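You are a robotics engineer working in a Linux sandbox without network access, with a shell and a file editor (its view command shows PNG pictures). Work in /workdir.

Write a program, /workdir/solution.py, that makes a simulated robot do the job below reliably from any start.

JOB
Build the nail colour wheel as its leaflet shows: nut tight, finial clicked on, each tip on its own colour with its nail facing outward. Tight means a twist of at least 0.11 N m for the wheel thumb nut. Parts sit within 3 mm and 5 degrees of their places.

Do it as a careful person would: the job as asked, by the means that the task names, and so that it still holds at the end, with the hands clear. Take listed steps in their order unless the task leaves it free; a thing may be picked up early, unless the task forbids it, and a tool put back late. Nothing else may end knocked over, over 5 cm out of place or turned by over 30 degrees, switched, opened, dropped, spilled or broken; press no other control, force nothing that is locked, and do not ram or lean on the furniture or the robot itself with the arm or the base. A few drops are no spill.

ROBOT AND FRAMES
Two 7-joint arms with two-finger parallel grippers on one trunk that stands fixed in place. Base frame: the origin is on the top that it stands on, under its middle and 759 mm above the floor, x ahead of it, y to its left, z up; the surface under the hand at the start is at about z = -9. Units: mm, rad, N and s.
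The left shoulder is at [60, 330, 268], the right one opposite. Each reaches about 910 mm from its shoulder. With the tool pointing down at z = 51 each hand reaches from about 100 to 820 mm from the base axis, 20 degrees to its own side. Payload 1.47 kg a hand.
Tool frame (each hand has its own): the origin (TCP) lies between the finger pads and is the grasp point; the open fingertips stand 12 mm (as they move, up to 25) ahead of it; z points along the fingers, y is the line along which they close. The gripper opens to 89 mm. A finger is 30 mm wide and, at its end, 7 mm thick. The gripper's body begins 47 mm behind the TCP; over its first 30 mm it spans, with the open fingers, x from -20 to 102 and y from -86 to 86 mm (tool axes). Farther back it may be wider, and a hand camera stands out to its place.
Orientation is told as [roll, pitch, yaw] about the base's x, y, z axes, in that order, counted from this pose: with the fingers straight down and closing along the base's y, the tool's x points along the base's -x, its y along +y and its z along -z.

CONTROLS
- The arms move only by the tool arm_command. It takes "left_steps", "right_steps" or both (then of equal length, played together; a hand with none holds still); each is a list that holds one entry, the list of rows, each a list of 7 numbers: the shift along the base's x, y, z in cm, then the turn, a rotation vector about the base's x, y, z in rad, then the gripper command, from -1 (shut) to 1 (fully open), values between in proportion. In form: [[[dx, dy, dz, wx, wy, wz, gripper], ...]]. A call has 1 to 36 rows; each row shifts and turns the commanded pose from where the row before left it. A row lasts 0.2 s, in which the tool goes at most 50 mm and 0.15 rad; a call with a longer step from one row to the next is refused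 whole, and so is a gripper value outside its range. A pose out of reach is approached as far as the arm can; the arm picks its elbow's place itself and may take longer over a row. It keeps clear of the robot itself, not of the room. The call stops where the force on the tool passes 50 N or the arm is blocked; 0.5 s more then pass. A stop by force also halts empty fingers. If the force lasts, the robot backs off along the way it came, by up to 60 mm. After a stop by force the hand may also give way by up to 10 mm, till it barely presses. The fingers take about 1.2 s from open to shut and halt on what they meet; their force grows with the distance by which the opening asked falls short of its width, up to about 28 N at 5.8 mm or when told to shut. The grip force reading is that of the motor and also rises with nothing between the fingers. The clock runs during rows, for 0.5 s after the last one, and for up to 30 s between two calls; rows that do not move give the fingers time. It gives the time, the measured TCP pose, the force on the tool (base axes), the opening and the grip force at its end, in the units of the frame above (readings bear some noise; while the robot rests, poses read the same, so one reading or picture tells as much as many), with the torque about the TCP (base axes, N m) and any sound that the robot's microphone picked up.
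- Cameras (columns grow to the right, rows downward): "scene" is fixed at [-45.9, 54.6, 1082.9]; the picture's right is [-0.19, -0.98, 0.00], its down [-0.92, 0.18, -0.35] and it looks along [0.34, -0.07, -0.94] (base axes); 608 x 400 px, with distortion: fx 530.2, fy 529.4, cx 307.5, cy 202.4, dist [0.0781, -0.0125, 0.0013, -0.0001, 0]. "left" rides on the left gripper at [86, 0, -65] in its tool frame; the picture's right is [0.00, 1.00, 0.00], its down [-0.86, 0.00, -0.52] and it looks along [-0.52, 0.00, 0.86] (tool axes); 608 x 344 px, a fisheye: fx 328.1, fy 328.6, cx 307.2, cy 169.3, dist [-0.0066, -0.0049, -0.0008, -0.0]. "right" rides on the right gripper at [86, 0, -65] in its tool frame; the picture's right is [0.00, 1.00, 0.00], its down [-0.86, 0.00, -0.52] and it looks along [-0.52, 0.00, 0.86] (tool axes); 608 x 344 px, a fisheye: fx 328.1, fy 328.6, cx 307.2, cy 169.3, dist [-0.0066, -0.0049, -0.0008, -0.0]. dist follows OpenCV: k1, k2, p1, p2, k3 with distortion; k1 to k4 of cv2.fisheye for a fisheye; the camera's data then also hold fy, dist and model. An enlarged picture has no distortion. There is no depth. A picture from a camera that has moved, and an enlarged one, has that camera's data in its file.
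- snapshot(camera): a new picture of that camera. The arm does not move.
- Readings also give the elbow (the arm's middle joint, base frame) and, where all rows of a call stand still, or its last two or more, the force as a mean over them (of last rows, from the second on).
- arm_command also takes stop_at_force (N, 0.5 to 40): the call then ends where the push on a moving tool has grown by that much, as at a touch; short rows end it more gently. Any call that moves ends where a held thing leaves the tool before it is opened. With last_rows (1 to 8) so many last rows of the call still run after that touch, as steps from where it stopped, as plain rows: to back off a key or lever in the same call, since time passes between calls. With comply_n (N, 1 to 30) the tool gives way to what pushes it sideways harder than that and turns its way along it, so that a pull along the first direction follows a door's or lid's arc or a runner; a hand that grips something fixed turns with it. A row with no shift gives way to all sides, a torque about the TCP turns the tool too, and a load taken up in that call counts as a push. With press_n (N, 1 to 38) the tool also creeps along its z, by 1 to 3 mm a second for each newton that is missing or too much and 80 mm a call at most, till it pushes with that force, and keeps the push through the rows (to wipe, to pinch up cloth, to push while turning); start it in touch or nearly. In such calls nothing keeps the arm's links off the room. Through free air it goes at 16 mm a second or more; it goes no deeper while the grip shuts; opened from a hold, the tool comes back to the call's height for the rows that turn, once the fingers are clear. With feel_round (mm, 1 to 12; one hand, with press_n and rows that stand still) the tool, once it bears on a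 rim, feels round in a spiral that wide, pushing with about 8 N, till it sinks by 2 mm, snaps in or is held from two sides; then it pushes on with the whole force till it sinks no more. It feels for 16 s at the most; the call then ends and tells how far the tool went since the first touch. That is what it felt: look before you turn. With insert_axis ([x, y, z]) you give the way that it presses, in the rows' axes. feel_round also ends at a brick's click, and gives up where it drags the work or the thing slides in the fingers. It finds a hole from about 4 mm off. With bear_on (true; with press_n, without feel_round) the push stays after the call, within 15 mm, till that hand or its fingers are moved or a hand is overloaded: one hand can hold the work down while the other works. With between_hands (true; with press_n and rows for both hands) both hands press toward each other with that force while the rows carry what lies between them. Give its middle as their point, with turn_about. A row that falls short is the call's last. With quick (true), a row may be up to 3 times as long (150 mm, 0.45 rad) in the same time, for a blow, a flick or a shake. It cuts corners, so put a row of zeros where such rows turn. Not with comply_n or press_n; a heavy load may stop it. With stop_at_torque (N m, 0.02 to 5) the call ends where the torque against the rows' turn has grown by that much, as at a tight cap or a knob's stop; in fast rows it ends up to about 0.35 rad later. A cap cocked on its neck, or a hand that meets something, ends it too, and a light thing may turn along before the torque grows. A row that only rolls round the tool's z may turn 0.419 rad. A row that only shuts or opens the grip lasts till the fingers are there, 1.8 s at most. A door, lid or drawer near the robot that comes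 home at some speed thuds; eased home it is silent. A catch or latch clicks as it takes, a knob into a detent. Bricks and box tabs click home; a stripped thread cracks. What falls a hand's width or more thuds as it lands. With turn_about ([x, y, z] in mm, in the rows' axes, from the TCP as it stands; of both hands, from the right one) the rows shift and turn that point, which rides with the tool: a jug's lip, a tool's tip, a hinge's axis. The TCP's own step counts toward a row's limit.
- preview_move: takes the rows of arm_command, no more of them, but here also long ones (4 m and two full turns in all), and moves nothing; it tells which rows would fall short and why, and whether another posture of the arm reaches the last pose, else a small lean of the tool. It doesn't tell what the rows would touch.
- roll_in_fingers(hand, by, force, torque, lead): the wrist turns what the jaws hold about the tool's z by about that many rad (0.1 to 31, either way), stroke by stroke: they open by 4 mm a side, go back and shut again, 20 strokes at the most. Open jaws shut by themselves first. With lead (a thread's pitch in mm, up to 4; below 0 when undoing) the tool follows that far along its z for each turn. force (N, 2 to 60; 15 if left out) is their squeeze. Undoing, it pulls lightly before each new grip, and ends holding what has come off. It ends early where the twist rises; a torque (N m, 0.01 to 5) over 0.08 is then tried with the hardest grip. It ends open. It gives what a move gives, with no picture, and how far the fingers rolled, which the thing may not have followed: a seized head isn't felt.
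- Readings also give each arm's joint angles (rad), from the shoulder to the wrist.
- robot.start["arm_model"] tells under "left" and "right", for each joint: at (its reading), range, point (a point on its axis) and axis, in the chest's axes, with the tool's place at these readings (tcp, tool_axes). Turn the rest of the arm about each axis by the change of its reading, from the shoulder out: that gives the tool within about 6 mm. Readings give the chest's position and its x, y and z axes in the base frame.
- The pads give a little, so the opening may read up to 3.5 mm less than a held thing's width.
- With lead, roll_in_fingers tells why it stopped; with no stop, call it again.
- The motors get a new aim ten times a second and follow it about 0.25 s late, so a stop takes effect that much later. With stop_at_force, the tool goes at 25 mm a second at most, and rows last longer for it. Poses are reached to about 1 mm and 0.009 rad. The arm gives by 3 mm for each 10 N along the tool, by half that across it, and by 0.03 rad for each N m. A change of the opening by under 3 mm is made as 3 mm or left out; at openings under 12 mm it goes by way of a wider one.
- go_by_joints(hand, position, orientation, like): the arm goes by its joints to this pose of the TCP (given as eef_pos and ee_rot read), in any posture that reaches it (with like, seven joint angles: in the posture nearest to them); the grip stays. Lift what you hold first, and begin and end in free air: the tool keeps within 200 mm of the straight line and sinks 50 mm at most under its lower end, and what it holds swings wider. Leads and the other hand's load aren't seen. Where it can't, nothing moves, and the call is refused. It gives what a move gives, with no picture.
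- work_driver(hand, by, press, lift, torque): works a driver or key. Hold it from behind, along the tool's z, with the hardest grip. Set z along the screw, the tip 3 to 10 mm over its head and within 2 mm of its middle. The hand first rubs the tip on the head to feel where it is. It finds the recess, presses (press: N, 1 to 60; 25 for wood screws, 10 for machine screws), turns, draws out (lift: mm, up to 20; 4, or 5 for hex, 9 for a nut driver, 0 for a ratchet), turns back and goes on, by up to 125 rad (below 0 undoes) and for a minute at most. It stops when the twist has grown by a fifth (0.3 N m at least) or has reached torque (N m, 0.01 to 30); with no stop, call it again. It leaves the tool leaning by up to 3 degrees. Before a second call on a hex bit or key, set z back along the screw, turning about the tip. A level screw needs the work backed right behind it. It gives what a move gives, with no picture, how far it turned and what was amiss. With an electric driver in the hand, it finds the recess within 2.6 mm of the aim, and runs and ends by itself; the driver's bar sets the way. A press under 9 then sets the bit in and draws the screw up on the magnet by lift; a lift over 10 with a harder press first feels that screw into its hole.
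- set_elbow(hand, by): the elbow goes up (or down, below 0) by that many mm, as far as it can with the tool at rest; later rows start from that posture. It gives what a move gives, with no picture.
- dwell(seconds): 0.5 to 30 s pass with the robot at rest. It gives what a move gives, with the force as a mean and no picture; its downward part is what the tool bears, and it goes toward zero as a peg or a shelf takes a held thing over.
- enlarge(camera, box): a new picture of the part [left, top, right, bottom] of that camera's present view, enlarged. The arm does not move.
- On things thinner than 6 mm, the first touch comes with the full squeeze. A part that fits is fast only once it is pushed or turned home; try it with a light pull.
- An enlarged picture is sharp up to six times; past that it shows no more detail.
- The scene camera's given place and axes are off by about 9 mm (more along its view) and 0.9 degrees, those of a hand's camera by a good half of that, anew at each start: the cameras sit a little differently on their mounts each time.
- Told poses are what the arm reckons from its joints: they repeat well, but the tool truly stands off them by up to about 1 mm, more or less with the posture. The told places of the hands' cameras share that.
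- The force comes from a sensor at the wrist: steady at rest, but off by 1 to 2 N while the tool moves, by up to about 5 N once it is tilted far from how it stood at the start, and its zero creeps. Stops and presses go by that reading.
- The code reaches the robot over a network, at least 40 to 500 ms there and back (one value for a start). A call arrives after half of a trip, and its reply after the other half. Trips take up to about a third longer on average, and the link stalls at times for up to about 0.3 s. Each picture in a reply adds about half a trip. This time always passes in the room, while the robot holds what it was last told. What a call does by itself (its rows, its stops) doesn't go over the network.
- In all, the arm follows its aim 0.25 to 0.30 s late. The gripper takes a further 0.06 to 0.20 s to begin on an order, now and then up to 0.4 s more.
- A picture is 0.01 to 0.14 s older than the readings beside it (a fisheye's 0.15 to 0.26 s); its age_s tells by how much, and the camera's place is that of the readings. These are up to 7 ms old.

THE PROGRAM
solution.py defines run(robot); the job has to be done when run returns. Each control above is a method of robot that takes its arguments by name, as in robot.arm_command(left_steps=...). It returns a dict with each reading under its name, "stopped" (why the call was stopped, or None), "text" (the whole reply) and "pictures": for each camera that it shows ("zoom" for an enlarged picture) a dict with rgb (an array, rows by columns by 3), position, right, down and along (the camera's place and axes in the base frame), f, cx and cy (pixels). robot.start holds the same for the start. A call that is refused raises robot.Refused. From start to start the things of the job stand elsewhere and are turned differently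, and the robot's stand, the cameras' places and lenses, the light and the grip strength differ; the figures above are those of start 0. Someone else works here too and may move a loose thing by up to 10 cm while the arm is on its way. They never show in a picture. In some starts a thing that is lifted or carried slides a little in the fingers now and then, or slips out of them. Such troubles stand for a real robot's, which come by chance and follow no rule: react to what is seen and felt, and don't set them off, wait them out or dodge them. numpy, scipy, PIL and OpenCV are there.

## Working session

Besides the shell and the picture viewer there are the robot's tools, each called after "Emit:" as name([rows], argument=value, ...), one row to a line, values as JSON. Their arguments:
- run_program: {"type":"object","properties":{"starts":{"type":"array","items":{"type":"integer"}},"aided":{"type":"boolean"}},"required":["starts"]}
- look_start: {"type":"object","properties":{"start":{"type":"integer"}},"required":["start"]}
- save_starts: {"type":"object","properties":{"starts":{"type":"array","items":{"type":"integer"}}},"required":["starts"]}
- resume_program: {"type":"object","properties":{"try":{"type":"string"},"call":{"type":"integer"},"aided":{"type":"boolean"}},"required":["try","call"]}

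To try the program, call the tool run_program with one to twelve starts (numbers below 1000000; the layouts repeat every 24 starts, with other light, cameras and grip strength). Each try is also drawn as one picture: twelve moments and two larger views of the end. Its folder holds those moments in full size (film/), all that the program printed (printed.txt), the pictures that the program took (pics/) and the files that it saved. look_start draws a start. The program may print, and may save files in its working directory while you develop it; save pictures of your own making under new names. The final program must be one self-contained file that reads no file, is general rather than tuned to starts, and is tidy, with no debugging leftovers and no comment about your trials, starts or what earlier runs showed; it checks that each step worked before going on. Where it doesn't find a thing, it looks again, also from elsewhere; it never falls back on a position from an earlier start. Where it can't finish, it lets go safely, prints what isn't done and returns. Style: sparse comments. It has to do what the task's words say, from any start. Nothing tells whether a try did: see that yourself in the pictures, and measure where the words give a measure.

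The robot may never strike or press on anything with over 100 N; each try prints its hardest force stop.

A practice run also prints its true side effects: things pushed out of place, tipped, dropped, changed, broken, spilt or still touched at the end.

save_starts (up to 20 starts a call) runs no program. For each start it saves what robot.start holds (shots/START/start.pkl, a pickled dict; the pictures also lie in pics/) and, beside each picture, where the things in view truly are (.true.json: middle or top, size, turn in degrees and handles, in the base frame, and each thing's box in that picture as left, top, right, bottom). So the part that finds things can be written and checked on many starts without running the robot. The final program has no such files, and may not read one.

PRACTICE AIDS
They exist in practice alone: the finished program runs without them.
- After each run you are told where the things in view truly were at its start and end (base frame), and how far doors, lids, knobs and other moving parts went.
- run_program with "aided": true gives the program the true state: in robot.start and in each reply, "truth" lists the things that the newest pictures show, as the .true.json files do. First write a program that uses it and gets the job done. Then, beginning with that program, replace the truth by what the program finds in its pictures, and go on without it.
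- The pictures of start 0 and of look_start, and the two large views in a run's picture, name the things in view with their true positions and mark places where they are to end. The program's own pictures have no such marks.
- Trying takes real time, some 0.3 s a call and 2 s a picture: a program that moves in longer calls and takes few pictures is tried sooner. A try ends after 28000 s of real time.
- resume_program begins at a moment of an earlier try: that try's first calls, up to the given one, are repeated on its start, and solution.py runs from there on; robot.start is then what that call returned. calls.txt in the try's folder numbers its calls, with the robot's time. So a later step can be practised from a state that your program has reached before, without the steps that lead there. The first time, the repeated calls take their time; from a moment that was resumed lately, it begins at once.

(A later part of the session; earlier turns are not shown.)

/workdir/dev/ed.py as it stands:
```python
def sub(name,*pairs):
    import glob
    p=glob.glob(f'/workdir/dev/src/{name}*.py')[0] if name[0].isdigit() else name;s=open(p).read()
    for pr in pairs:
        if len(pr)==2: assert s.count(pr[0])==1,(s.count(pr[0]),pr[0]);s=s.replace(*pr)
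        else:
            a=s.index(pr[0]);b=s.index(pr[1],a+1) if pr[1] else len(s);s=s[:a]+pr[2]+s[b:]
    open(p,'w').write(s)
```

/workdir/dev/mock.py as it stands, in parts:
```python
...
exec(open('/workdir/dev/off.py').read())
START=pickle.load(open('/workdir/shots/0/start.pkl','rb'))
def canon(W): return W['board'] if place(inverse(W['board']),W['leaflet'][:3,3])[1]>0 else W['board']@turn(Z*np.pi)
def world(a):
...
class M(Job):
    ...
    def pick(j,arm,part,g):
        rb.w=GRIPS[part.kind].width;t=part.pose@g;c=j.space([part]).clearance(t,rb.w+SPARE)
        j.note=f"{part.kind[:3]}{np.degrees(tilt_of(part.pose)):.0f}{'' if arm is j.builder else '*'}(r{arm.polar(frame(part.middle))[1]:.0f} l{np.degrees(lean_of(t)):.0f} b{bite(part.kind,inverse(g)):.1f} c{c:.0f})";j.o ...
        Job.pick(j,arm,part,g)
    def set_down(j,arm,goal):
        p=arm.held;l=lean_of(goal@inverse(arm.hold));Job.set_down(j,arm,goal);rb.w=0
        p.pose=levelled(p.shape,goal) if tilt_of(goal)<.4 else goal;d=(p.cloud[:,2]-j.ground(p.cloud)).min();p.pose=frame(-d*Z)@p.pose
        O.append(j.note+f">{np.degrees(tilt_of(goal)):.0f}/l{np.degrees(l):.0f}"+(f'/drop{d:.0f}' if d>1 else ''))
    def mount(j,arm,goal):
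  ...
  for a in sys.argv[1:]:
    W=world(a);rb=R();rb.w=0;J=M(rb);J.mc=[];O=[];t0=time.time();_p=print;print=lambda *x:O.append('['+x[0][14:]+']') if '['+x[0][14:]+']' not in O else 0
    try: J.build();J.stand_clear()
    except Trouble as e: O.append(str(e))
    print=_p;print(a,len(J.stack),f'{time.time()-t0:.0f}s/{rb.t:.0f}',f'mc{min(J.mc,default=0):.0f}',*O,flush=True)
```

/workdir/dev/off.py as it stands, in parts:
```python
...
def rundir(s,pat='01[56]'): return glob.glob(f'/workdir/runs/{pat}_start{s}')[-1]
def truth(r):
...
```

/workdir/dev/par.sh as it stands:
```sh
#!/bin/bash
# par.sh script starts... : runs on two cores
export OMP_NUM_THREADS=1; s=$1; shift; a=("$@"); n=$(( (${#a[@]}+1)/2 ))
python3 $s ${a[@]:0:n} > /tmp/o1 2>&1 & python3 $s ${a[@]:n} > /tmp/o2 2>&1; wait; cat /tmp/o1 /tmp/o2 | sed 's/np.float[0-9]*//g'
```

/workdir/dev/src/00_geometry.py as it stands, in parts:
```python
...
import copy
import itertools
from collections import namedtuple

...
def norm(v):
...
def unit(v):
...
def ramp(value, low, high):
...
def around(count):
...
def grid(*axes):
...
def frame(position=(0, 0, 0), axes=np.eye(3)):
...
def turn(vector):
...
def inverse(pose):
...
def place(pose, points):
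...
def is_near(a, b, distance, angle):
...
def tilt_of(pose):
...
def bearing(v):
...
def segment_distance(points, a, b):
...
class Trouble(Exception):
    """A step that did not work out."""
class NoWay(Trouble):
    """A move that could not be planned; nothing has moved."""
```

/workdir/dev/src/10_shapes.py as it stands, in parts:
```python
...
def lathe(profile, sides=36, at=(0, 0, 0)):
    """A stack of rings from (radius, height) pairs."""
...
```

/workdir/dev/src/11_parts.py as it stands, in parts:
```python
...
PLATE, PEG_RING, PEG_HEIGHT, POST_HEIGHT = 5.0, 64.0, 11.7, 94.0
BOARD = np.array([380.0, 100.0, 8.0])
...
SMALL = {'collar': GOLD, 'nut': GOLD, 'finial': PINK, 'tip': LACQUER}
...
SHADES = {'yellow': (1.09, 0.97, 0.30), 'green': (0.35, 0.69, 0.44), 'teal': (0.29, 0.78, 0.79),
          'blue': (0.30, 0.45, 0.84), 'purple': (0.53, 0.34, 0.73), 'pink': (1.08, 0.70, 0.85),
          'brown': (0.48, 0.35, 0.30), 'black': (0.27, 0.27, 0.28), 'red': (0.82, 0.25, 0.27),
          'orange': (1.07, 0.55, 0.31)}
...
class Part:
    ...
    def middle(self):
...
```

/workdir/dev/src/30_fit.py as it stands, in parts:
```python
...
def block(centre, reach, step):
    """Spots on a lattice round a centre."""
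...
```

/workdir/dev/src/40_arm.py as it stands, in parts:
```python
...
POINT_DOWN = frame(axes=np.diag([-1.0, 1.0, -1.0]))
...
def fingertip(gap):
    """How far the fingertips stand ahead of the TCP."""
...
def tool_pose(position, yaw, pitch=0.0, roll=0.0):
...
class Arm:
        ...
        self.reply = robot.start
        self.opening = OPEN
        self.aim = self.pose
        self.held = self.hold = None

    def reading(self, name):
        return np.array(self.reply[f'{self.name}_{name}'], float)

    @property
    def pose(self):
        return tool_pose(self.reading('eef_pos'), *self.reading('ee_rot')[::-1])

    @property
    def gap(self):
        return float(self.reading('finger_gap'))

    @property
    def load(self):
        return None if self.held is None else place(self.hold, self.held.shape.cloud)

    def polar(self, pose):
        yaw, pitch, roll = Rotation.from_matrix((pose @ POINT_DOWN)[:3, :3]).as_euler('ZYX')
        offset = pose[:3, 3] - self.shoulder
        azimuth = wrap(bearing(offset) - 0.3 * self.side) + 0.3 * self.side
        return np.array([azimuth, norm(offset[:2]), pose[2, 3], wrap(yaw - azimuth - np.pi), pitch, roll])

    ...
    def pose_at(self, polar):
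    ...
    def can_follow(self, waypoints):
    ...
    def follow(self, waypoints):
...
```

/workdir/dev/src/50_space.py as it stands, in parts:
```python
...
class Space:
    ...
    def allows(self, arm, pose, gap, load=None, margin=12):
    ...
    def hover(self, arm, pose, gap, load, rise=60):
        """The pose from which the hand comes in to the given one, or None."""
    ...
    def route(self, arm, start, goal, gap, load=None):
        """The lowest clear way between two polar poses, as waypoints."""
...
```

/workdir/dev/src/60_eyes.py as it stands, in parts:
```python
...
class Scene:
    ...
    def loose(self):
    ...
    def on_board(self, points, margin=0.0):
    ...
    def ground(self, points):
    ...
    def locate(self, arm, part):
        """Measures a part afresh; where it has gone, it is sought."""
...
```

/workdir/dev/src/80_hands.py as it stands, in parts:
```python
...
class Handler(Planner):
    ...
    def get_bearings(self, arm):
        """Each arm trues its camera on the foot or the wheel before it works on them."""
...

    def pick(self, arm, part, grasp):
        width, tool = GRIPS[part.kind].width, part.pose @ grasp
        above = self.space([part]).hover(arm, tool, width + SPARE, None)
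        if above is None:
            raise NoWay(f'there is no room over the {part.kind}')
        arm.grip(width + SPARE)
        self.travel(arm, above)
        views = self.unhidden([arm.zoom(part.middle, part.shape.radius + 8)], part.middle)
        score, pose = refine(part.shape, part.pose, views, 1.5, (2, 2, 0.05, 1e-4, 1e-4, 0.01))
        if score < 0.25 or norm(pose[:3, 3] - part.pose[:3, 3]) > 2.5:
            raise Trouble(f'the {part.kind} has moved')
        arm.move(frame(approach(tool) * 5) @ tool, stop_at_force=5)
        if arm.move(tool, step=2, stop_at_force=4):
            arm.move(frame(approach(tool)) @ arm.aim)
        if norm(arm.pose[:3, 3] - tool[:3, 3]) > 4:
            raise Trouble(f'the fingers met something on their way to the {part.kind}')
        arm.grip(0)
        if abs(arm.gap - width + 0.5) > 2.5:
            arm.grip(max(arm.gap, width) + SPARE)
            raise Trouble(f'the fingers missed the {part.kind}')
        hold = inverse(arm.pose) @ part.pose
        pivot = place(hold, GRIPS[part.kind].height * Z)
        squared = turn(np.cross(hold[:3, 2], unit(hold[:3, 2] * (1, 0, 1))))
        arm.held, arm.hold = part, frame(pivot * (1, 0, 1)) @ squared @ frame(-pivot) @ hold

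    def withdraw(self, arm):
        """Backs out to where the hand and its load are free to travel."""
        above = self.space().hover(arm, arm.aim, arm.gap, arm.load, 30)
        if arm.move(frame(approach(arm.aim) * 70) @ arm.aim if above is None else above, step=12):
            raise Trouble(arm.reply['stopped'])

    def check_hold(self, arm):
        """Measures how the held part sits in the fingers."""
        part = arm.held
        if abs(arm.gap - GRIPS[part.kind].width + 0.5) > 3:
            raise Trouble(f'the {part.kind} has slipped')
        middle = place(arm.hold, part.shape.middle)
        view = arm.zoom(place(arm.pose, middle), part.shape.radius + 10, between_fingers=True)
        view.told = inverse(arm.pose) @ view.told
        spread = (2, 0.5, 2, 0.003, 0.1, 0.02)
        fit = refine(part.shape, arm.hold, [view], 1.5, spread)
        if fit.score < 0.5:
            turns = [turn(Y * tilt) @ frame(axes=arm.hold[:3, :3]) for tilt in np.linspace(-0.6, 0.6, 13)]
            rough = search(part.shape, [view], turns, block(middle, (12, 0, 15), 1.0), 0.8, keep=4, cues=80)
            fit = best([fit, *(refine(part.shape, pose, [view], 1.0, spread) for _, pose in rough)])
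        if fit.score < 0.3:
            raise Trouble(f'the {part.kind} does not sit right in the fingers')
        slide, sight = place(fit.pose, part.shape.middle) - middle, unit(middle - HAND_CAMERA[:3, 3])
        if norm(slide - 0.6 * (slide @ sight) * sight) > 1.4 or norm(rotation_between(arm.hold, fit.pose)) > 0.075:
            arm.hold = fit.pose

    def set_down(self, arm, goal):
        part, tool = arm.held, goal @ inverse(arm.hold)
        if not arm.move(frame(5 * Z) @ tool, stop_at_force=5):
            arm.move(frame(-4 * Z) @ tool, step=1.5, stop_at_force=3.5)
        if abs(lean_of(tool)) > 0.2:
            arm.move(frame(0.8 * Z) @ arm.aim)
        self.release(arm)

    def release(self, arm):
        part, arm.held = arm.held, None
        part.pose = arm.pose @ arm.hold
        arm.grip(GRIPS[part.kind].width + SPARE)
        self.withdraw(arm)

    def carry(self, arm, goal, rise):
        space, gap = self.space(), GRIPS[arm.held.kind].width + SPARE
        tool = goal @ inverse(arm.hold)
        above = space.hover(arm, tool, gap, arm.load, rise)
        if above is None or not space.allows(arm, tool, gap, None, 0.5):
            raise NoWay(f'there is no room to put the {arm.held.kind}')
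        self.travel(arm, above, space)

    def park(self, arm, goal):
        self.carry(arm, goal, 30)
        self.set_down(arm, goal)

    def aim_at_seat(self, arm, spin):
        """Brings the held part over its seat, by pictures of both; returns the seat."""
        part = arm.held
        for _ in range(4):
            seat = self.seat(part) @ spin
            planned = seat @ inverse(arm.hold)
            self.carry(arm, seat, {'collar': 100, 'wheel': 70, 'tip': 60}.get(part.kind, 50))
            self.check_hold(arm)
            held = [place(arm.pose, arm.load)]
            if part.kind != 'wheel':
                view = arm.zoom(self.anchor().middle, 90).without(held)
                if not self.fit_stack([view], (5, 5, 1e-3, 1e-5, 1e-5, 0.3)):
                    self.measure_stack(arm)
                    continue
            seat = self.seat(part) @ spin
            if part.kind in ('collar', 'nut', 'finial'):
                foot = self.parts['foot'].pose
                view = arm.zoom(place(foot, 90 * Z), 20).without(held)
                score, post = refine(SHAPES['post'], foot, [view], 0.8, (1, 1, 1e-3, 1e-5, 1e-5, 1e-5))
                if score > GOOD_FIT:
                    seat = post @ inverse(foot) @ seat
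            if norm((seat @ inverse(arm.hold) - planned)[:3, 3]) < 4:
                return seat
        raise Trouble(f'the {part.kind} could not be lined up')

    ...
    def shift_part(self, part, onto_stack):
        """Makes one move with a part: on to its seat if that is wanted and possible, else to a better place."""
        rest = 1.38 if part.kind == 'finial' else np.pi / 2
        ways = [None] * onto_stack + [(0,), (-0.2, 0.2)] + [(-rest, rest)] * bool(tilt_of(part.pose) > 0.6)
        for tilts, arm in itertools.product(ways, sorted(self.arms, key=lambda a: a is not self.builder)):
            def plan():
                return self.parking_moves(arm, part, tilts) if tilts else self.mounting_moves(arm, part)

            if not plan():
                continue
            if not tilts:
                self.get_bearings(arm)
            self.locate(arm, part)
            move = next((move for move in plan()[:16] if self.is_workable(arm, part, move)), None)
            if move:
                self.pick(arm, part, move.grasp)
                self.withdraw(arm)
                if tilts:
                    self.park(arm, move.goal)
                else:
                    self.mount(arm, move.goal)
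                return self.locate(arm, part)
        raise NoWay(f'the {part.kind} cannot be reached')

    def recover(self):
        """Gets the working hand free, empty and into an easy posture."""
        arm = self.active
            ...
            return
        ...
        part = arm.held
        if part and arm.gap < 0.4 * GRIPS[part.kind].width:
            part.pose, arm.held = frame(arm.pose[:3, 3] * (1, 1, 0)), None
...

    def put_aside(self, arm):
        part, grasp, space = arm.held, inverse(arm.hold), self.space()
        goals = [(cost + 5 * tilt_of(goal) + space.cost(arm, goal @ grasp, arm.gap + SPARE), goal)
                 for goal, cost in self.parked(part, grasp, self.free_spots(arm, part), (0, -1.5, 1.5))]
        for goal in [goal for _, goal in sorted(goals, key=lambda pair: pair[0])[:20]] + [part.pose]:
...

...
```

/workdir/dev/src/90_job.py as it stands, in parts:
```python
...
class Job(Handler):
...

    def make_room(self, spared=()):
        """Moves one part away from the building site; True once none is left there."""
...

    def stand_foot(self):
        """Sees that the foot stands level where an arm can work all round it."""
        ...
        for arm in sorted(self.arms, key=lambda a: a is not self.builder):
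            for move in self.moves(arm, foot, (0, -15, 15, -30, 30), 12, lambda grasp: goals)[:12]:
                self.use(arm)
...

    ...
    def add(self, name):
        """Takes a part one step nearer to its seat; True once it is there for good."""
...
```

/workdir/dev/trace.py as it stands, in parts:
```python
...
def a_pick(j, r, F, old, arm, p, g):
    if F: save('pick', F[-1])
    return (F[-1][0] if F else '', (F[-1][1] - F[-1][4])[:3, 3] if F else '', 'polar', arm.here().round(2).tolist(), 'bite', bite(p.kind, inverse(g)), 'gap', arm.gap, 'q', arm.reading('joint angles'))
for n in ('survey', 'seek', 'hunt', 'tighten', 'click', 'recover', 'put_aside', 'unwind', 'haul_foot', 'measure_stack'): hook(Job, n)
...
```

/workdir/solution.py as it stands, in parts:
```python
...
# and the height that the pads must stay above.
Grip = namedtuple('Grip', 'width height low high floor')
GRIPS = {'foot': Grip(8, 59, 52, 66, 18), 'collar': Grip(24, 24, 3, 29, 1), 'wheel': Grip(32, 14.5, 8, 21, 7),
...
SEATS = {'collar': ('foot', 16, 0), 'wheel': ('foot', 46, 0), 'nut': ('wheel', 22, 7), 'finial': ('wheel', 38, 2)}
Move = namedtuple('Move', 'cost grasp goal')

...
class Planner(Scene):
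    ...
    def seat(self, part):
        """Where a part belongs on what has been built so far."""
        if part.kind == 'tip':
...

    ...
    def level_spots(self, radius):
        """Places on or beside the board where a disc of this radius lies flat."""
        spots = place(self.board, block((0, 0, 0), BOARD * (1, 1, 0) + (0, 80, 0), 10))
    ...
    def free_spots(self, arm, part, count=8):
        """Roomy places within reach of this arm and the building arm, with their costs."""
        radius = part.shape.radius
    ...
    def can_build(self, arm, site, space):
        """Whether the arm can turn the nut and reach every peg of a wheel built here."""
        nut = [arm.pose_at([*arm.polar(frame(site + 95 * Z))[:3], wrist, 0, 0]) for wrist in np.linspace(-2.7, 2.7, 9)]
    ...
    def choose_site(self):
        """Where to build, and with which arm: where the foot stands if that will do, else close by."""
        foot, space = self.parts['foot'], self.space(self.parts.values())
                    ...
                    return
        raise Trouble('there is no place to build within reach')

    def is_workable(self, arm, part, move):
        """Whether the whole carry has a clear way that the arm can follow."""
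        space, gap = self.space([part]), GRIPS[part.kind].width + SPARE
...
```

View /tmp/m.png

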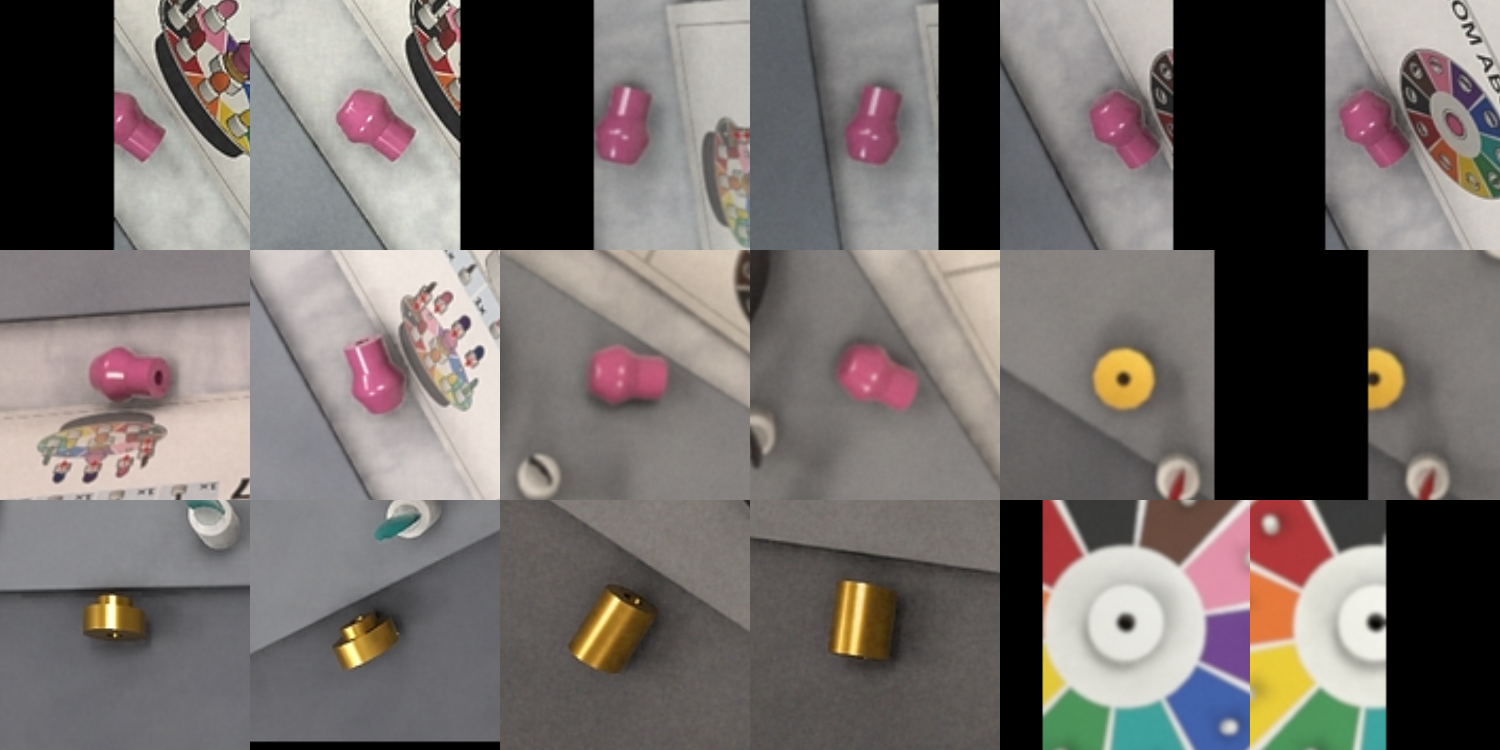

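```bash
cd /workdir && cat dev/mkworlds.py; cat > /tmp/e.py <<'E'
exec(open('/workdir/dev/mock.py').read().split("class R:")[0])
for s in range(24,48):
    W=world(str(s));T=truth(rundir(s));w=W['parts']['wheel']
    print(s,round(W['table']+8-w[2,3],1),end=' | ')
print([ (t['name'],t.get('centre',t.get('top')),t['size'],t.get('yaw')) for t in T if 'tip' not in t['name']])
E
python3 /tmp/e.py
```

```text
exec(open('/workdir/dev/off.py').read())
K={'wheel foot':'foot','wheel collar':'collar','shade wheel':'wheel','wheel thumb nut':'nut','wheel finial':'finial','shade tip':'tip'}
os.makedirs('/workdir/dev/worlds',exist_ok=True)
for s in map(int,sys.argv[1:]):
    V,C,P,T=old_survey(s);sc=scene(C)
    for v in V:
        for b in np.concatenate([finger_boxes(89),body_boxes(89)[:2]]): v.cover(place(v.told@inverse(HAND_CAMERA),box_corners(b)))
    sc.sweep=lambda:V;sc.hunt=lambda *a:0;calibrate_on_scene=lambda *a:P
    sc.survey();names=list(SHADES);np.random.RandomState(s).shuffle(names);W={k:p.pose for k,p in sc.parts.items()};o=[]
    for t in T:
        k=K.get(t['name'])
        if k not in SMALL: continue
        ps=true_poses(k,t);c=np.array(t['centre']);p=ps[0]
        if len(ps)>1:
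            near=sorted((v for v in V if v.shows(c)),key=lambda v:norm(v.eye-c))[:4]
            p=search(SHAPES['blank tip' if k=='tip' else k],near,leanings([t['tilt']],90),block(c,2,1),1.0)[0].pose
            p=frame(c-place(p,SHAPES[k].middle))@p;o.append((k,t['tilt']))
        W[names.pop() if k=='tip' else k]=p
    for k in('foot','wheel'):
        if tilt_of(W[k])<0.05: W[k]=levelled(SHAPES[k],W[k])
    pickle.dump(dict(parts=W,table=sc.table,board=sc.board,leaflet=sc.leaflet.pose,clutter=sc.clutter),open(f'/workdir/dev/worlds/{s}.pkl','wb'))
    B=sc.board if place(inverse(sc.board),sc.leaflet.middle)[1]>0 else sc.board@turn(Z*np.pi);I=inverse(B)
    tall=sc.clutter[sc.clutter[:,2]>50]
    print(s,len(W),'base',I[:2,3].round(),round(np.degrees(bearing(I[:3,0]))),'tall',len(tall),np.unique((place(I,tall)/100).round().astype(int),axis=0).tolist()[:4],round(np.degrees(tilt_of(W['foot']))))
24 -0.0 | 25 -0.3 | 26 0.6 | 27 0.1 | 28 -0.6 | 29 0.1 | 30 -0.7 | 31 0.2 | 32 -0.4 | 33 0.2 | 34 -0.7 | 35 -1.1 | 36 -1.7 | 37 -0.0 | 38 -0.3 | 39 -0.5 | 40 0.5 | 41 -0.0 | 42 -0.6 | 43 -0.4 | 44 13.2 | 45 -0.4 | 46 -0.1 | 47 0.8 | [('wheel foot', [402.0, -229.0, 47.0], [120.0, 120.0, 94.0], -14.0), ('wheel collar', [290.0, -284.0, 15.0], [24.0, 23.0, 30.0], 137.0), ('shade wheel', [180.0, -177.0, 11.0], [160.0, 160.0, 22.0], 121.0), ('wheel thumb nut', [432.0, -374.0, 8.0], [26.0, 25.0, 15.0], 138.0), ('wheel finial', [362.0, -54.0, 8.0], [26.0, 26.0, 32.0], 63.0), ('colour wheel leaflet', [585.0, -90.0, 125.0], [420.0, 193.0, 265.0], -37.0)]
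```

```bash
cd /workdir && cat > /tmp/e.py <<'E'
exec(open('/workdir/dev/mock.py').read().split("class R:")[0])
for s in range(24,48):
    W=world(str(s));T={t['name']:t for t in truth(rundir(s))};P=W['parts']
    d=np.array(T['wheel foot']['centre'])-place(P['foot'],47*Z)
    if T['wheel foot']['tilt']>3: d=np.array(T['shade wheel']['centre'])-place(P['wheel'],11*Z)
    P['foot']=frame(d)@P['foot'];w=P['wheel'];w[:3,3]=np.array(T['shade wheel']['centre'])-11*Z
    tips=np.median([p[2,3] for k,p in P.items() if k in SHADES and tilt_of(p)<.05])
    W['table']=tips-8;W['board']=frame(d*(1,1,0))@W['board'];W['board'][2,3]=tips
    L=T.get('colour wheel leaflet');old=W['leaflet']
    if L:
        c=np.array(L['centre']);ps=[frame((*c[:2],W['table']))@turn(Z*(np.radians(L['yaw'])+k))@frame(-94.5*Y) for k in (0,np.pi)]
        W['leaflet']=min(ps,key=lambda p:norm((p-old)[:3,3]))
    else: W['leaflet']=frame(d)@old
    print(s,d.round(),(W['leaflet']-old)[:3,3].round(),round(tips-w[2,3],1),round(tips-P['foot'][2,3],1),len(P))
    pickle.dump(W,open(f'/workdir/dev/worlds/{s}.pkl','wb'))
E
python3 /tmp/e.py; python3 dev/crop.py 31:finial 38:finial 40:finial 41:finial 28:finial 32:finial 34:finial 37:finial| cut -c1-140
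```

```text
24 [ -1.   1. -11.] [  1.   1. -14.] 0.2 0.2 15
25 [-0.  1.  1.] [ 1.  2. -2.] 0.2 0.2 15
26 [-0. -0.  1.] [ 1.  0. -3.] -0.8 -0.8 15
27 [ 0. -1.  2.] [ 1. -0. -2.] -0.8 -0.8 15
28 [-0.  1.  0.] [ 0.  1. -3.] 0.2 0.2 15
29 [ 0.  1. -2.] [ 0.  1. -2.] 0.2 0.2 15
30 [ -1.  -1. -13.] [ -0.  -1. -15.] -0.8 -0.8 15
31 [ 0.  0. -6.] [ 1.  2. -8.] 0.2 1.8 15
32 [-0. -1.  9.] [-1. -0.  7.] 0.2 0.2 15
33 [ 0. -1. -2.] [-0. -0. -3.] 0.2 0.2 15
34 [-0. -0.  6.] [ 1. -0.  3.] 0.2 0.2 14
35 [ 1. -0.  1.] [ 2. -1. -2.] 0.2 0.2 15
36 [-0.  0.  3.] [0. 0. 1.] -0.8 -0.8 15
37 [ 0.  1. -1.] [ 1.  1. -4.] 0.2 0.2 15
38 [-1. -1. -3.] [-0.  1. -5.] 0.2 0.2 15
39 [-1. -0.  7.] [-1.  1.  4.] 0.2 0.2 15
40 [1. 1. 2.] [-0.  2. -1.] 0.2 0.2 15
41 [ 0. -1.  2.] [ 1. -0. -1.] -0.8 0.9 15
42 [1. 0. 5.] [1. 0. 5.] 0.2 0.2 15
43 [ 0.  0. -4.] [ 1. -0. -6.] 0.2 0.2 15
44 [0. 1. 1.] [ 1.  2. -3.] -0.8 -0.8 15
45 [-0. -0.  3.] [ 0.  1. -1.] 0.2 0.2 15
46 [ 0. -0. -2.] [ 2.  0. -5.] 0.2 0.2 15
47 [-0.  1.  3.] [ 1.  1. -1.] 0.2 0.2 15
31:finial board mid [-46. 126.   4.] axis [-0.94 -0.26  0.22] | leaflet mid [ -9. -21.  12.] axis [-0.94 -0.26  0.22] | shoulders [array([-6
38:finial board mid [-161.  123.    4.] axis [ 0.89 -0.4   0.22] | leaflet mid [-160.  -27.   12.] axis [ 0.89 -0.4   0.22] | shoulders [arr
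40:finial board mid [ 51. 136.   4.] axis [-0.97 -0.17  0.19] | leaflet mid [125. -12.  12.] axis [-0.97 -0.18  0.19] | shoulders [array([-6
41:finial board mid [-158.  129.    6.] axis [ 0.91 -0.18 -0.37] | leaflet mid [-143.  -12.   14.] axis [ 0.91 -0.19 -0.37] | shoulders [arr
28:finial board mid [  3. 115.   4.] axis [0.02 0.98 0.19] | leaflet mid [-31. -36.  12.] axis [0.03 0.98 0.19] | shoulders [array([-559.,  
32:finial board mid [-171.  147.    4.] axis [ 0.97 -0.12  0.22] | leaflet mid [-296.   20.   12.] axis [ 0.96 -0.15  0.22] | shoulders [arr
34:finial board mid [138. 125.   4.] axis [-0.53  0.81  0.23] | leaflet mid [151. -24.  12.] axis [-0.51  0.83  0.22] | shoulders [array([ 1
37:finial board mid [-94. 126.   4.] axis [-0.11 -0.98  0.19] | leaflet mid [-89. -29.  12.] axis [-0.09 -0.98  0.19] | shoulders [array([-6
```

```bash
cd /workdir && cat > /tmp/e.py <<'E'
import pickle
for s in range(24,48):
    f=f'/workdir/dev/worlds/{s}.pkl';W=pickle.load(open(f,'rb'));W['leaflet'][2,3]+=2.4;pickle.dump(W,open(f,'wb'))
E
python3 /tmp/e.py; (timeout 570 dev/par.sh dev/mock.py 24 29 30 31 34 38 40 41 44 27) | cut -c1-420
```

```text
24 15 27s/825 mc4 col90(r243 l60 b7.7 c14)>0/l30 whe0(r265 l10 b11.9 c30) nut0(r245 l20 b8.8 c17) fin79(r338 l14 b7.0 c6)>0/l68 tip92(r344 l54 b5.7 c25)>0/l37 tip91(r740 l16 b4.8 c30)>90/l15 tip90(r549 l30 b3.8 c24)>0/l60 tip0(r726 l10 b10.0 c30)
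29 0 54s/328 mc0 [the wheel cannot be reached] [the way for the foot is not free]
30 15 30s/808 mc4 tip0(r501 l0 b10.0 c15)>0/l0 whe0(r728 l10 b11.9 c30) nut90(r584 l60 b6.7 c14)>0/l30 fin79(r687 l35 b4.1 c5)>0/l45 tip0(r127 l30 b10.4 c16)>0/l30 tip0(r246 l10 b10.0 c29) tip0(r425 l10 b10.0 c8) tip90(r176 l54 b2.1 c21)>0/l38
31 15 29s/753 mc4 tip0(r355 l0 b10.0 c30)>0/l0 nut0(r302 l8 b11.0 c30)>0/l8 foo7(r274 l10 b13.8 c30)>0/l15 col0(r228 l20 b11.7 c30) whe0(r237 l20 b10.1 c17) fin77(r412 l63 b2.5 c7)>0/l15
34 12 44s/906 mc4 col0(r375 l0 b12.0 c30)>0/l0 foo0(r248 l15 b13.8 c30)>0/l15 nut0(r293 l10 b11.4 c30) fin77(r375 l20 b3.5 c6)>79/l11 fin79(r494 l14 b6.9 c4)>0/l68 tip0(r195 l15 b9.9 c19)>0/l15 [the yellow is not to be seen] tip0(r251 l10 b10.0 c30) tip0(r159 l22 b9.8 c20)>0/l22 tip0(r117 l38 b9.1 c7)>0/l37 tip0*(r641 l10 b10.0 c24) [no clear way for the arm]
38 15 40s/811 mc4 col0(r288 l10 b11.9 c30) tip0(r364 l0 b10.0 c21)>0/l0 nut0(r320 l8 b11.5 c13)>0/l8 whe0(r265 l10 b11.9 c17) fin77(r427 l33 b2.1 c3)>0/l45 tip0(r687 l8 b10.0 c30)>0/l8 tip92(r474 l62 b6.6 c10)>0/l30 tip0(r704 l10 b10.0 c30)
40 0 108s/314 mc0 [the finial cannot be reached] [the way for the foot is not free]
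41 4 13s/233 mc4 foo7(r196 l25 b12.5 c30)>0/l30 whe0(r216 l20 b10.1 c30) [the finial cannot be reached]
44 15 33s/771 mc4 col0(r275 l10 b11.9 c26) tip0(r441 l0 b10.0 c14)>0/l0 fin79(r488 l27 b5.8 c5)>11/l41/drop1 whe0(r275 l10 b11.9 c30) tip91(r653 l6 b7.4 c9)>90/l7 tip90(r552 l52 b5.5 c11)>0/l37 tip0(r688 l10 b10.0 c30)
27 15 27s/867 mc3 col0(r289 l0 b12.0 c17)>0/l0 fin79(r398 l26 b7.6 c19)>0/l53 foo0(r280 l0 b14.0 c30)>0/l0 nut0(r173 l20 b9.7 c6) tip0*(r399 l20 b9.8 c4) [no clear way for the arm] tip0(r240 l10 b10.0 c9) tip0(r378 l30 b10.4 c7)>0/l30 tip90(r471 l38 b3.5 c4)>0/l53 tip0(r196 l20 b9.8 c6) tip0(r228 l10 b10.0 c30)
```

```bash
cd /workdir && cat > dev/src/70_plan.py <<'E'
# ---------------------------------------------------------------- choosing grasps and places

# A part's width, the height at which it is taken, the heights between which the pads bite,
# and the height that the pads must stay above when it is to stand.
Grip = namedtuple('Grip', 'width height low high floor')
GRIPS = {'foot': Grip(8, 59, 52, 66, 18), 'collar': Grip(24, 24, 3, 29, 1), 'wheel': Grip(32, 14.5, 8, 21, 7),
         'nut': Grip(25.3, 10, 5.5, 14.5, 0), 'finial': Grip(25.2, 19, 19.5, 21.5, 1),
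         'tip': Grip(18, 14.5, 4, 17.5, 0)}
SPARE = 10.0
# What carries each part on the post, at what height, and how much higher it sits until it is made fast.
SEATS = {'collar': ('foot', 16, 0), 'wheel': ('foot', 46, 0), 'nut': ('wheel', 22, 7), 'finial': ('wheel', 38, 2)}
# How high a part is held over its seat for aiming, and over any other place.
AIMING_RISE = {'collar': 100, 'wheel': 70, 'nut': 50, 'finial': 50, 'tip': 60}
CARRYING_RISE = 30
EASY_REACH = 440
Move = namedtuple('Move', 'cost grasp goal')


@functools.lru_cache
def pad_ends(width):
    outline = [(0, 0), (12, 0), (14.8, 1.2), (16, 4), (16, 12)]
    return np.vstack([grid([-x, x], np.outer([-1, 1], [gap / 2, gap / 2 + 7.5]).ravel(), [fingertip(gap) - back])
                      for x, back in outline for gap in (width, width + SPARE)])


def is_endwise(grasp):
    """A grasp is the tool's pose in the part's frame."""
    return abs(grasp[2, 1]) > 0.7


def span(part, grasp):
    return 2 * part.shape.middle[2] if is_endwise(grasp) else GRIPS[part.kind].width


def bite(part, grasp):
    """How far the pads reach over the part."""
    grip = GRIPS[part.kind]
    x, _, z = place(inverse(grasp), np.outer(np.linspace(grip.low, grip.high, 7), Z)).T
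    flat_ends = is_endwise(grasp) and part.kind != 'tip'
    return np.minimum(16 - abs(x), fingertip(span(part, grasp)) - z).max() + 3 * flat_ends


def lean_of(tool):
    return np.pi - tilt_of(tool)


def lean_cost(lean):
    return 3 * abs(lean) + lean ** 2


def side_grasps(part, degrees, to_stand=True):
    """For each of these angles to the part's axis, the grasps from all round it."""
    grip, families = GRIPS[part.kind], []
    for angle in np.radians(degrees):
        height = grip.height if abs(angle) < 0.4 else (grip.low + grip.high) / 2
        grasp = frame(height * Z) @ turn(Y * angle) @ POINT_DOWN @ frame((7 - fingertip(grip.width)) * Z)
        grasp[2, 3] += to_stand * max(0, grip.floor - place(grasp, pad_ends(grip.width))[:, 2].min())
        families.append([turn(Z * (spin + bearing(part.pose[2]))) @ grasp for spin in around(48)])
    return families


def end_grasps(part):
    """Grasps on the two ends of a lying part."""
    depth = 7 - fingertip(2 * part.shape.middle[2])
    return [[frame(part.shape.middle) @ turn(Z * (spin + bearing(part.pose[2]))) @ turn(Y * np.pi / 2)
             @ POINT_DOWN @ turn(Z * twist) @ frame((shift, 0, depth))
             for spin in np.linspace(-1, 1, 11) for shift in (-10, -5, 0, 5, 10)] for twist in (-np.pi / 2, np.pi / 2)]


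def cheapest(moves):
    return sorted((move for move in moves if move.cost < np.inf), key=lambda move: move.cost)


class Planner(Scene):
    def __init__(self, robot):
        super().__init__(robot)
        self.builder = self.site = None
        self.tried = []
        self.stubborn = set()

    def seat(self, part):
        """Where a part belongs on what has been built so far."""
        if part.kind == 'tip':
            spin = around(10)[list(SHADES).index(part.name)]
            return self.parts['wheel'].pose @ turn(Z * spin) @ frame((PEG_RING, 0, PLATE))
        carrier, height, _ = SEATS[part.kind]
        return self.parts[carrier].pose @ frame(height * Z)

    def rated(self, arm, part, grasp, space, least_bite):
        """The grasp, drawn back till the pads are off the ground, with its cost."""
        tool, width = part.pose @ grasp, span(part, grasp)
        if lean_of(tool) > 1.2:
            return Move(np.inf, grasp, None)
        pads, up = place(tool, pad_ends(width)), Z - tool[2, 1] * tool[:3, 1]
        tool[:3, 3] += up / up[2] * max(0, (self.ground(pads) - pads[:, 2]).max() + 1.2)
        grasp = inverse(part.pose) @ tool
        depth = bite(part, grasp)
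        cost = space.cost(arm, tool, width + SPARE) if depth > least_bite else np.inf
        repeats = sum(is_near(tool, other, 10, 0.3) for other in self.tried)
        return Move(cost + lean_cost(lean_of(tool)) + 4 * ramp(depth, 6, 2) + 3 * repeats, grasp, None)

    def moves(self, arm, part, families, keep, goals, least_bite=2):
        """The best grasps of each family with their best goals; `goals` gives a grasp's goals and their costs."""
        space, found = self.space([part]), []
        for family in families:
            for cost, grasp, _ in cheapest(self.rated(arm, part, g, space, least_bite) for g in family)[:keep]:
                gap = span(part, grasp) + SPARE
                found += cheapest(Move(cost + extra + space.cost(arm, goal @ grasp, gap), grasp, goal)
                                  for goal, extra in goals(grasp))[:2]
        return cheapest(found)

    def mounting_moves(self, arm, part, least_bite):
        if tilt_of(part.pose) > 0.3:
            return []
        goals = [(self.seat(part) @ turn(Z * spin), 0) for spin in around(1 if part.kind == 'tip' else 16)]
        return self.moves(arm, part, side_grasps(part, (0, -10, 10, -20, 20)), 48 if part.kind == 'tip' else 5,
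                          lambda grasp: goals, least_bite)

    def standing_moves(self, arm, part, least_bite):
        degrees = np.arange(-67.5, 68, 7.5) if part.kind in SMALL else np.arange(-30, 31, 10)
        goals = functools.partial(self.parked, part, self.free_spots(arm, part), False)
        return self.moves(arm, part, side_grasps(part, degrees), 2, goals, least_bite)

    def lying_moves(self, arm, part, least_bite):
        """Moves that lay a part down where it is easier to take."""
        if part.kind not in SMALL or tilt_of(part.pose) < 0.6:
            return []
        families = side_grasps(part, np.arange(-180, 180, 15), to_stand=False)
        if part.kind != 'tip' or least_bite <= 2:
            families += end_grasps(part)
        goals = functools.partial(self.parked, part, self.free_spots(arm, part), True)
        return self.moves(arm, part, families, 2, goals, least_bite)

    def parked(self, part, spots, lying, grasp):
        """Poses, with their costs, in which a part so grasped can be set on the spots."""
        rest = 1.38 if part.kind == 'finial' else np.pi / 2
        for tilt in (-rest, rest) if lying else (0,):
            up = place(turn((X if is_endwise(grasp) else Y) * tilt), grasp[2, :3])
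            for yaw in around(12) if up[2] < -np.cos(1.2) else ():
                tool = tool_pose((0, 0, 0), yaw, np.arcsin(up[0]), np.arctan2(up[1], -up[2]))
                pose = tool @ inverse(grasp)
                lowest = np.vstack([place(pose, part.shape.cloud), place(tool, pad_ends(span(part, grasp)))])[:, 2].min()
                origin = np.array([*place(pose, part.shape.middle)[:2], lowest])
                for spot, cost in spots:
                    inward = pose[:3, 2] @ unit((self.builder.shoulder - spot) * (1, 1, 0))
                    yield frame(spot - origin) @ pose, cost + lean_cost(lean_of(tool)) + 3 * ramp(inward, -0.3, 1)

    def level_spots(self, radius):
        """Places on or beside the board where a disc of this radius lies flat."""
        spots = place(self.board, block((0, 0, 0), BOARD * (1, 1, 0) + (0, 80, 0), 10))
        heights = self.ground(spots[:, None] + lathe([(radius, 0)], 16)[0])
        spots[:, 2] = heights[:, 0]
        return spots[(np.ptp(heights, axis=1) == 0) & (heights[:, 0] != 0)]

    def in_the_way(self, points, site, radius, is_wheel=False):
        """Whether things of this radius lie where the foot has yet to pass or the wheel will stand over them."""
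        passed = segment_distance(points[:, :2], self.parts['foot'].pose[:2, 3] + 0.01, site[:2]) < 68 + radius
        return passed | (norm((points - site)[:, :2]) < (0 if is_wheel else 108 + radius))

    def crowd(self, site):
        return [part for part in self.loose()
                if part.kind != 'foot' and self.in_the_way(part.cloud, site, 0, part.kind == 'wheel').any()]

    def free_spots(self, arm, part, count=8):
        """Roomy places within reach of this arm and the building arm, with their costs."""
        radius = part.shape.radius
        spots = self.level_spots(radius + 4)
        others = self.space([part]).cloud
        room = cKDTree(others[others[:, 2] < 140, :2]).query(spots[:, :2])[0] - radius
        own, builders = (abs(a.distance(spots) - EASY_REACH) for a in (arm, self.builder))
        costs = (norm(spots - part.middle) / 300 + 3 * ramp(room, 70, 15) + 1.5 * ~self.on_board(spots)
                 + 2 * ramp(builders, 100, 230) + 2 * ramp(own, 100, 300))
        usable = ((room > 15) & (builders < 240) & (own < 360) & (norm(spots - part.middle) > 40)
                  & ~self.in_the_way(spots, self.site, radius + 8, part.kind == 'wheel'))
        chosen = []
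        for k in sorted(np.flatnonzero(usable), key=costs.__getitem__):
            if len(chosen) < count and all(norm(spots[k] - spot) > 50 for spot, _ in chosen):
                chosen.append((spots[k], costs[k]))
        return chosen

    def can_build(self, arm, site, space):
        """Whether the arm can turn the nut and reach every peg of a wheel built here."""
        nut = [arm.pose_at([*arm.polar(frame(site + 95 * Z))[:3], wrist, 0, 0]) for wrist in np.linspace(-2.7, 2.7, 9)]
        pegs = [[tool_pose(site + place(turn(Z * spin), (PEG_RING, 0, 84)), spin + side) for side in (-1.57, 1.57)]
                for spin in around(10)]
        return (abs(arm.distance(site) - EASY_REACH) < 165 and all(space.allows(arm, pose, 40) for pose in nut)
                and all(any(space.allows(arm, pose, 28) for pose in poses) for poses in pegs))

    def choose_site(self):
        """Where to build, and with which arm: where the foot stands if that will do, else close by."""
        foot, space = self.parts['foot'], self.space(self.parts.values())
        here, spots = foot.pose[:3, 3], self.level_spots(62)

        def effort(spot):
            awkward = min(abs(arm.distance(spot) - EASY_REACH) for arm in self.arms)
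            clearing = [2000 if part.name in self.stubborn else 400 if part.kind == 'wheel' else 70
                        for part in self.crowd(spot)]
            return norm(spot - here) + sum(clearing) + 2 * max(0, awkward - 130)

        sites = sorted(spots[self.on_board(spots) & (space.tree.query(spots + 40 * Z)[0] > 95)], key=effort)
        is_level = tilt_of(foot.pose) < 0.035 and np.ptp(self.ground(here + lathe([(40, 0)])[0])) == 0
        if is_level and effort(here) < 2000:
            sites.insert(0, here)
        for site in sites:
            for arm in sorted(self.arms, key=lambda a: abs(a.distance(site) - EASY_REACH)):
                if self.can_build(arm, site, space):
                    self.builder, self.site = arm, site
                    return
        raise Trouble('there is no place to build within reach')

    def is_workable(self, arm, part, move, rise=CARRYING_RISE):
        """Whether the whole carry has a clear way that the arm can follow."""
        space, gap = self.space([part]), span(part, move.grasp) + SPARE
        load = place(inverse(move.grasp), part.shape.cloud)
        start, end = part.pose @ move.grasp, move.goal @ move.grasp
        hovers = [space.hover(arm, start, gap, None), space.hover(arm, start, gap, load, CARRYING_RISE),
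                  space.hover(arm, end, gap, load, rise)]
        if any(pose is None for pose in hovers):
            return False
        before, after, over = map(arm.polar, hovers)
        coming = self.space().route(arm, arm.here(), before, gap)
        going = coming and space.route(arm, after, over, gap, load)
        return bool(going) and arm.can_follow([*coming, arm.polar(start), *going, arm.polar(end)])
E
cat > /tmp/p.py <<'E'
from ed import sub
sub('00',("import itertools\n","import functools\nimport itertools\n"))
sub('40',("    def polar(self, pose):",'''    @property
    def grasp(self):
        return inverse(self.hold)

    def distance(self, points):
        return norm((points - self.shoulder)[..., :2])

    def polar(self, pose):'''))
sub('80',("    def pick(self","        above = self.space([part])",'''    def pick(self, arm, part, grasp):
        width, tool = span(part, grasp), part.pose @ grasp
        self.tried.append(tool)
'''),
("        pivot = place(hold, GRIPS","        arm.held, arm.hold = part",'''        pivot = place(hold, part.shape.middle)
        squared = turn(np.cross(hold[:3, 2], unit(hold[:3, 2] * (Y if is_endwise(grasp) else X + Z))))
'''),
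("arm.gap, arm.load, 30)","arm.gap, arm.load, CARRYING_RISE)"),
("if abs(arm.gap - GRIPS[part.kind].width + 0.5) > 3:","if abs(arm.gap - span(part, arm.grasp) + 0.5) > 3:"),
("arm.grip(GRIPS[part.kind].width + SPARE)","arm.grip(span(part, arm.grasp) + SPARE)"),
("GRIPS[arm.held.kind].width + SPARE","span(arm.held, arm.grasp) + SPARE"),
("self.carry(arm, goal, 30)","self.carry(arm, goal, CARRYING_RISE)"),
("{'collar': 100, 'wheel': 70, 'tip': 60}.get(part.kind, 50)","AIMING_RISE[part.kind]"),
("        rest = 1.38 if","        raise NoWay(f'the {part.kind} cannot be reached')",'''        plans = [self.mounting_moves] * onto_stack + [self.standing_moves, self.lying_moves]
        arms = sorted(self.arms, key=lambda a: a is not self.builder)
        for least_bite, plan, arm in itertools.product((3.5, 2), plans, arms):
            if not plan(arm, part, least_bite):
                continue
            mounting = plan == self.mounting_moves
            if mounting:
                self.get_bearings(arm)
            self.locate(arm, part)
            for move in plan(arm, part, least_bite)[:16]:
                if self.is_workable(arm, part, move, AIMING_RISE[part.kind] if mounting else CARRYING_RISE):
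                    self.pick(arm, part, move.grasp)
                    self.withdraw(arm)
                    (self.mount if mounting else self.park)(arm, move.goal)
                    return self.locate(arm, part)
        self.stubborn.add(part.name)
'''),
("arm.gap < 0.4 * GRIPS[part.kind].width","arm.gap < 0.4 * span(part, arm.grasp)"),
("                 for goal, cost in self.parked(part, grasp, self.free_spots(arm, part), (0, -1.5, 1.5))]",
"                 for lying in (False, True) for goal, cost in self.parked(part, spots, lying, grasp)]"),
("        part, grasp, space = arm.held, inverse(arm.hold), self.space()\n","        part, grasp, space, spots = arm.held, arm.grasp, self.space(), self.free_spots(arm, arm.held)\n"))
sub('90',("    def make_room","    def stand_foot",'''    def make_room(self):
        """Moves one part away from the building site; True once none is left there."""
        for part in self.crowd(self.site):
            if part.kind != 'wheel' or not self.stack:
                self.shift_part(part, onto_stack=False)
                return False
        return True

'''),
("self.moves(arm, foot, (0, -15, 15, -30, 30), 12,","self.moves(arm, foot, side_grasps(foot, (0, -15, 15, -30, 30)), 12,"))
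E
PYTHONPATH=dev python3 /tmp/p.py; sed -i 's/inverse(arm.hold)/arm.grasp/g' dev/src/80_hands.py dev/src/90_job.py;  (timeout 570 dev/par.sh dev/mock.py 29 30 31 34 38 40 41 27) | cut -c1-420
```

```text
Traceback (most recent call last):
  File "/workdir/dev/mock.py", line 54, in <module>
    try: J.build();J.stand_clear()
         ~~~~~~~^^
  File "/workdir/dev/src/90_job.py", line 139, in build
    if not self.persist(self.stand_foot):
           ~~~~~~~~~~~~^^^^^^^^^^^^^^^^^
  File "/workdir/dev/src/90_job.py", line 15, in persist
    if step(*arguments):
       ~~~~^^^^^^^^^^^^
  File "/workdir/dev/src/90_job.py", line 53, in stand_foot
    if not self.persist(self.make_room, tries=12):
           ~~~~~~~~~~~~^^^^^^^^^^^^^^^^^^^^^^^^^^
  File "/workdir/dev/src/90_job.py", line 15, in persist
    if step(*arguments):
       ~~~~^^^^^^^^^^^^
  File "/workdir/dev/src/90_job.py", line 41, in make_room
    self.shift_part(part, onto_stack=False)
    ~~~~~~~~~~~~~~~^^^^^^^^^^^^^^^^^^^^^^^^
  File "/workdir/dev/src/80_hands.py", line 200, in shift_part
    self.pick(arm, part, move.grasp)
    ~~~~~~~~~^^^^^^^^^^^^^^^^^^^^^^^
  File "/workdir/dev/mock.py", line 42, in pick
    j.note=f"{part.kind[:3]}{np.degrees(tilt_of(part.pose)):.0f}{'' if arm is j.builder else '*'}(r{arm.polar(frame(part.middle))[1]:.0f} l{np.degrees(lean_of(t)):.0f} b{bite(part.kind,inverse(g)):.1f} c{c:.0f})";j.odd=lean_of(t)>.1 or c<4
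                                                                                                                                                                          ~~~~^^^^^^^^^^^^^^^^^^^^^^
  File "/workdir/dev/src/70_plan.py", line 37, in bite
    grip = GRIPS[part.kind]
                 ^^^^^^^^^
AttributeError: 'str' object has no attribute 'kind'. Did you mean: 'find'?
Traceback (most recent call last):
  File "/workdir/dev/mock.py", line 54, in <module>
    try: J.build();J.stand_clear()
         ~~~~~~~^^
  File "/workdir/dev/src/90_job.py", line 142, in build
    if not self.persist(self.add, name) and name not in SHADES:
           ~~~~~~~~~~~~^^^^^^^^^^^^^^^^
  File "/workdir/dev/src/90_job.py", line 15, in persist
    if step(*arguments):
       ~~~~^^^^^^^^^^^^
  File "/workdir/dev/src/90_job.py", line 89, in add
    self.shift_part(part, onto_stack=True)
    ~~~~~~~~~~~~~~~^^^^^^^^^^^^^^^^^^^^^^^
  File "/workdir/dev/src/80_hands.py", line 200, in shift_part
    self.pick(arm, part, move.grasp)
    ~~~~~~~~~^^^^^^^^^^^^^^^^^^^^^^^
  File "/workdir/dev/mock.py", line 42, in pick
    j.note=f"{part.kind[:3]}{np.degrees(tilt_of(part.pose)):.0f}{'' if arm is j.builder else '*'}(r{arm.polar(frame(part.middle))[1]:.0f} l{np.degrees(lean_of(t)):.0f} b{bite(part.kind,inverse(g)):.1f} c{c:.0f})";j.odd=lean_of(t)>.1 or c<4
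                                                                                                                                                                          ~~~~^^^^^^^^^^^^^^^^^^^^^^
  File "/workdir/dev/src/70_plan.py", line 37, in bite
    grip = GRIPS[part.kind]
                 ^^^^^^^^^
AttributeError: 'str' object has no attribute 'kind'. Did you mean: 'find'?
```

```bash
cd /workdir && cat > /tmp/p.py <<'E'
from ed import sub
sub('dev/mock.py',("rb.w=GRIPS[part.kind].width","rb.w=span(part,g)"),("b{bite(part.kind,inverse(g)):.1f} c{c:.0f})\";j.odd=lean_of(t)>.1 or c<4","b{bite(part,g):.1f} c{c:.0f}{'E'*int(is_endwise(g))})\";j.odd=ALL or c<4 or bite(part,g)<3.5 or is_endwise(g);j.n+=1"),
("        O.append(j.note+f\">","        if j.odd or tilt_of(goal)>.5 or p.kind=='wheel': O.append(j.note+f\">"),("J.mc=[];","J.mc=[];J.n=0;"),("len(J.stack),f'","f'{len(J.stack)}/{len(J.parts)} n{J.n}',f'"),("START=pickle","ALL=bool(os.environ.get('ALL'))\nSTART=pickle"),
("    except Trouble as e: O.append(str(e))","    except Trouble as e: O.append(str(e))\n    except Exception as e:\n        import traceback;O.append(repr(e)+str([(x.name,x.lineno) for x in traceback.extract_tb(e.__traceback__)][-4:]))"))
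sub('dev/trace.py',("bite(p.kind, inverse(g))","bite(p, g)"))
E
PYTHONPATH=dev python3 /tmp/p.py;  (timeout 570 dev/par.sh dev/mock.py 29 30 31 34 38 40 41 27) | cut -c1-420
```

```text
29 2/15 n4 8s/191 mc10 TypeError('Job.make_room() takes 1 positional argument but 2 were given')[('build', 142), ('persist', 15), ('add', 88), ('persist', 15)]
30 2/15 n1 2s/66 mc10 TypeError('Job.make_room() takes 1 positional argument but 2 were given')[('build', 142), ('persist', 15), ('add', 88), ('persist', 15)]
31 2/15 n3 7s/133 mc10 TypeError('Job.make_room() takes 1 positional argument but 2 were given')[('build', 142), ('persist', 15), ('add', 88), ('persist', 15)]
34 2/14 n3 6s/131 mc10 TypeError('Job.make_room() takes 1 positional argument but 2 were given')[('build', 142), ('persist', 15), ('add', 88), ('persist', 15)]
38 2/15 n1 2s/67 mc10 TypeError('Job.make_room() takes 1 positional argument but 2 were given')[('build', 142), ('persist', 15), ('add', 88), ('persist', 15)]
40 2/15 n3 3s/127 mc10 fin79(r433 l11 b9.0 c2E)>79/l11 TypeError('Job.make_room() takes 1 positional argument but 2 were given')[('build', 142), ('persist', 15), ('add', 88), ('persist', 15)]
41 2/15 n2 3s/106 mc10 TypeError('Job.make_room() takes 1 positional argument but 2 were given')[('build', 142), ('persist', 15), ('add', 88), ('persist', 15)]
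27 2/15 n3 7s/149 mc10 TypeError('Job.make_room() takes 1 positional argument but 2 were given')[('build', 142), ('persist', 15), ('add', 88), ('persist', 15)]
```

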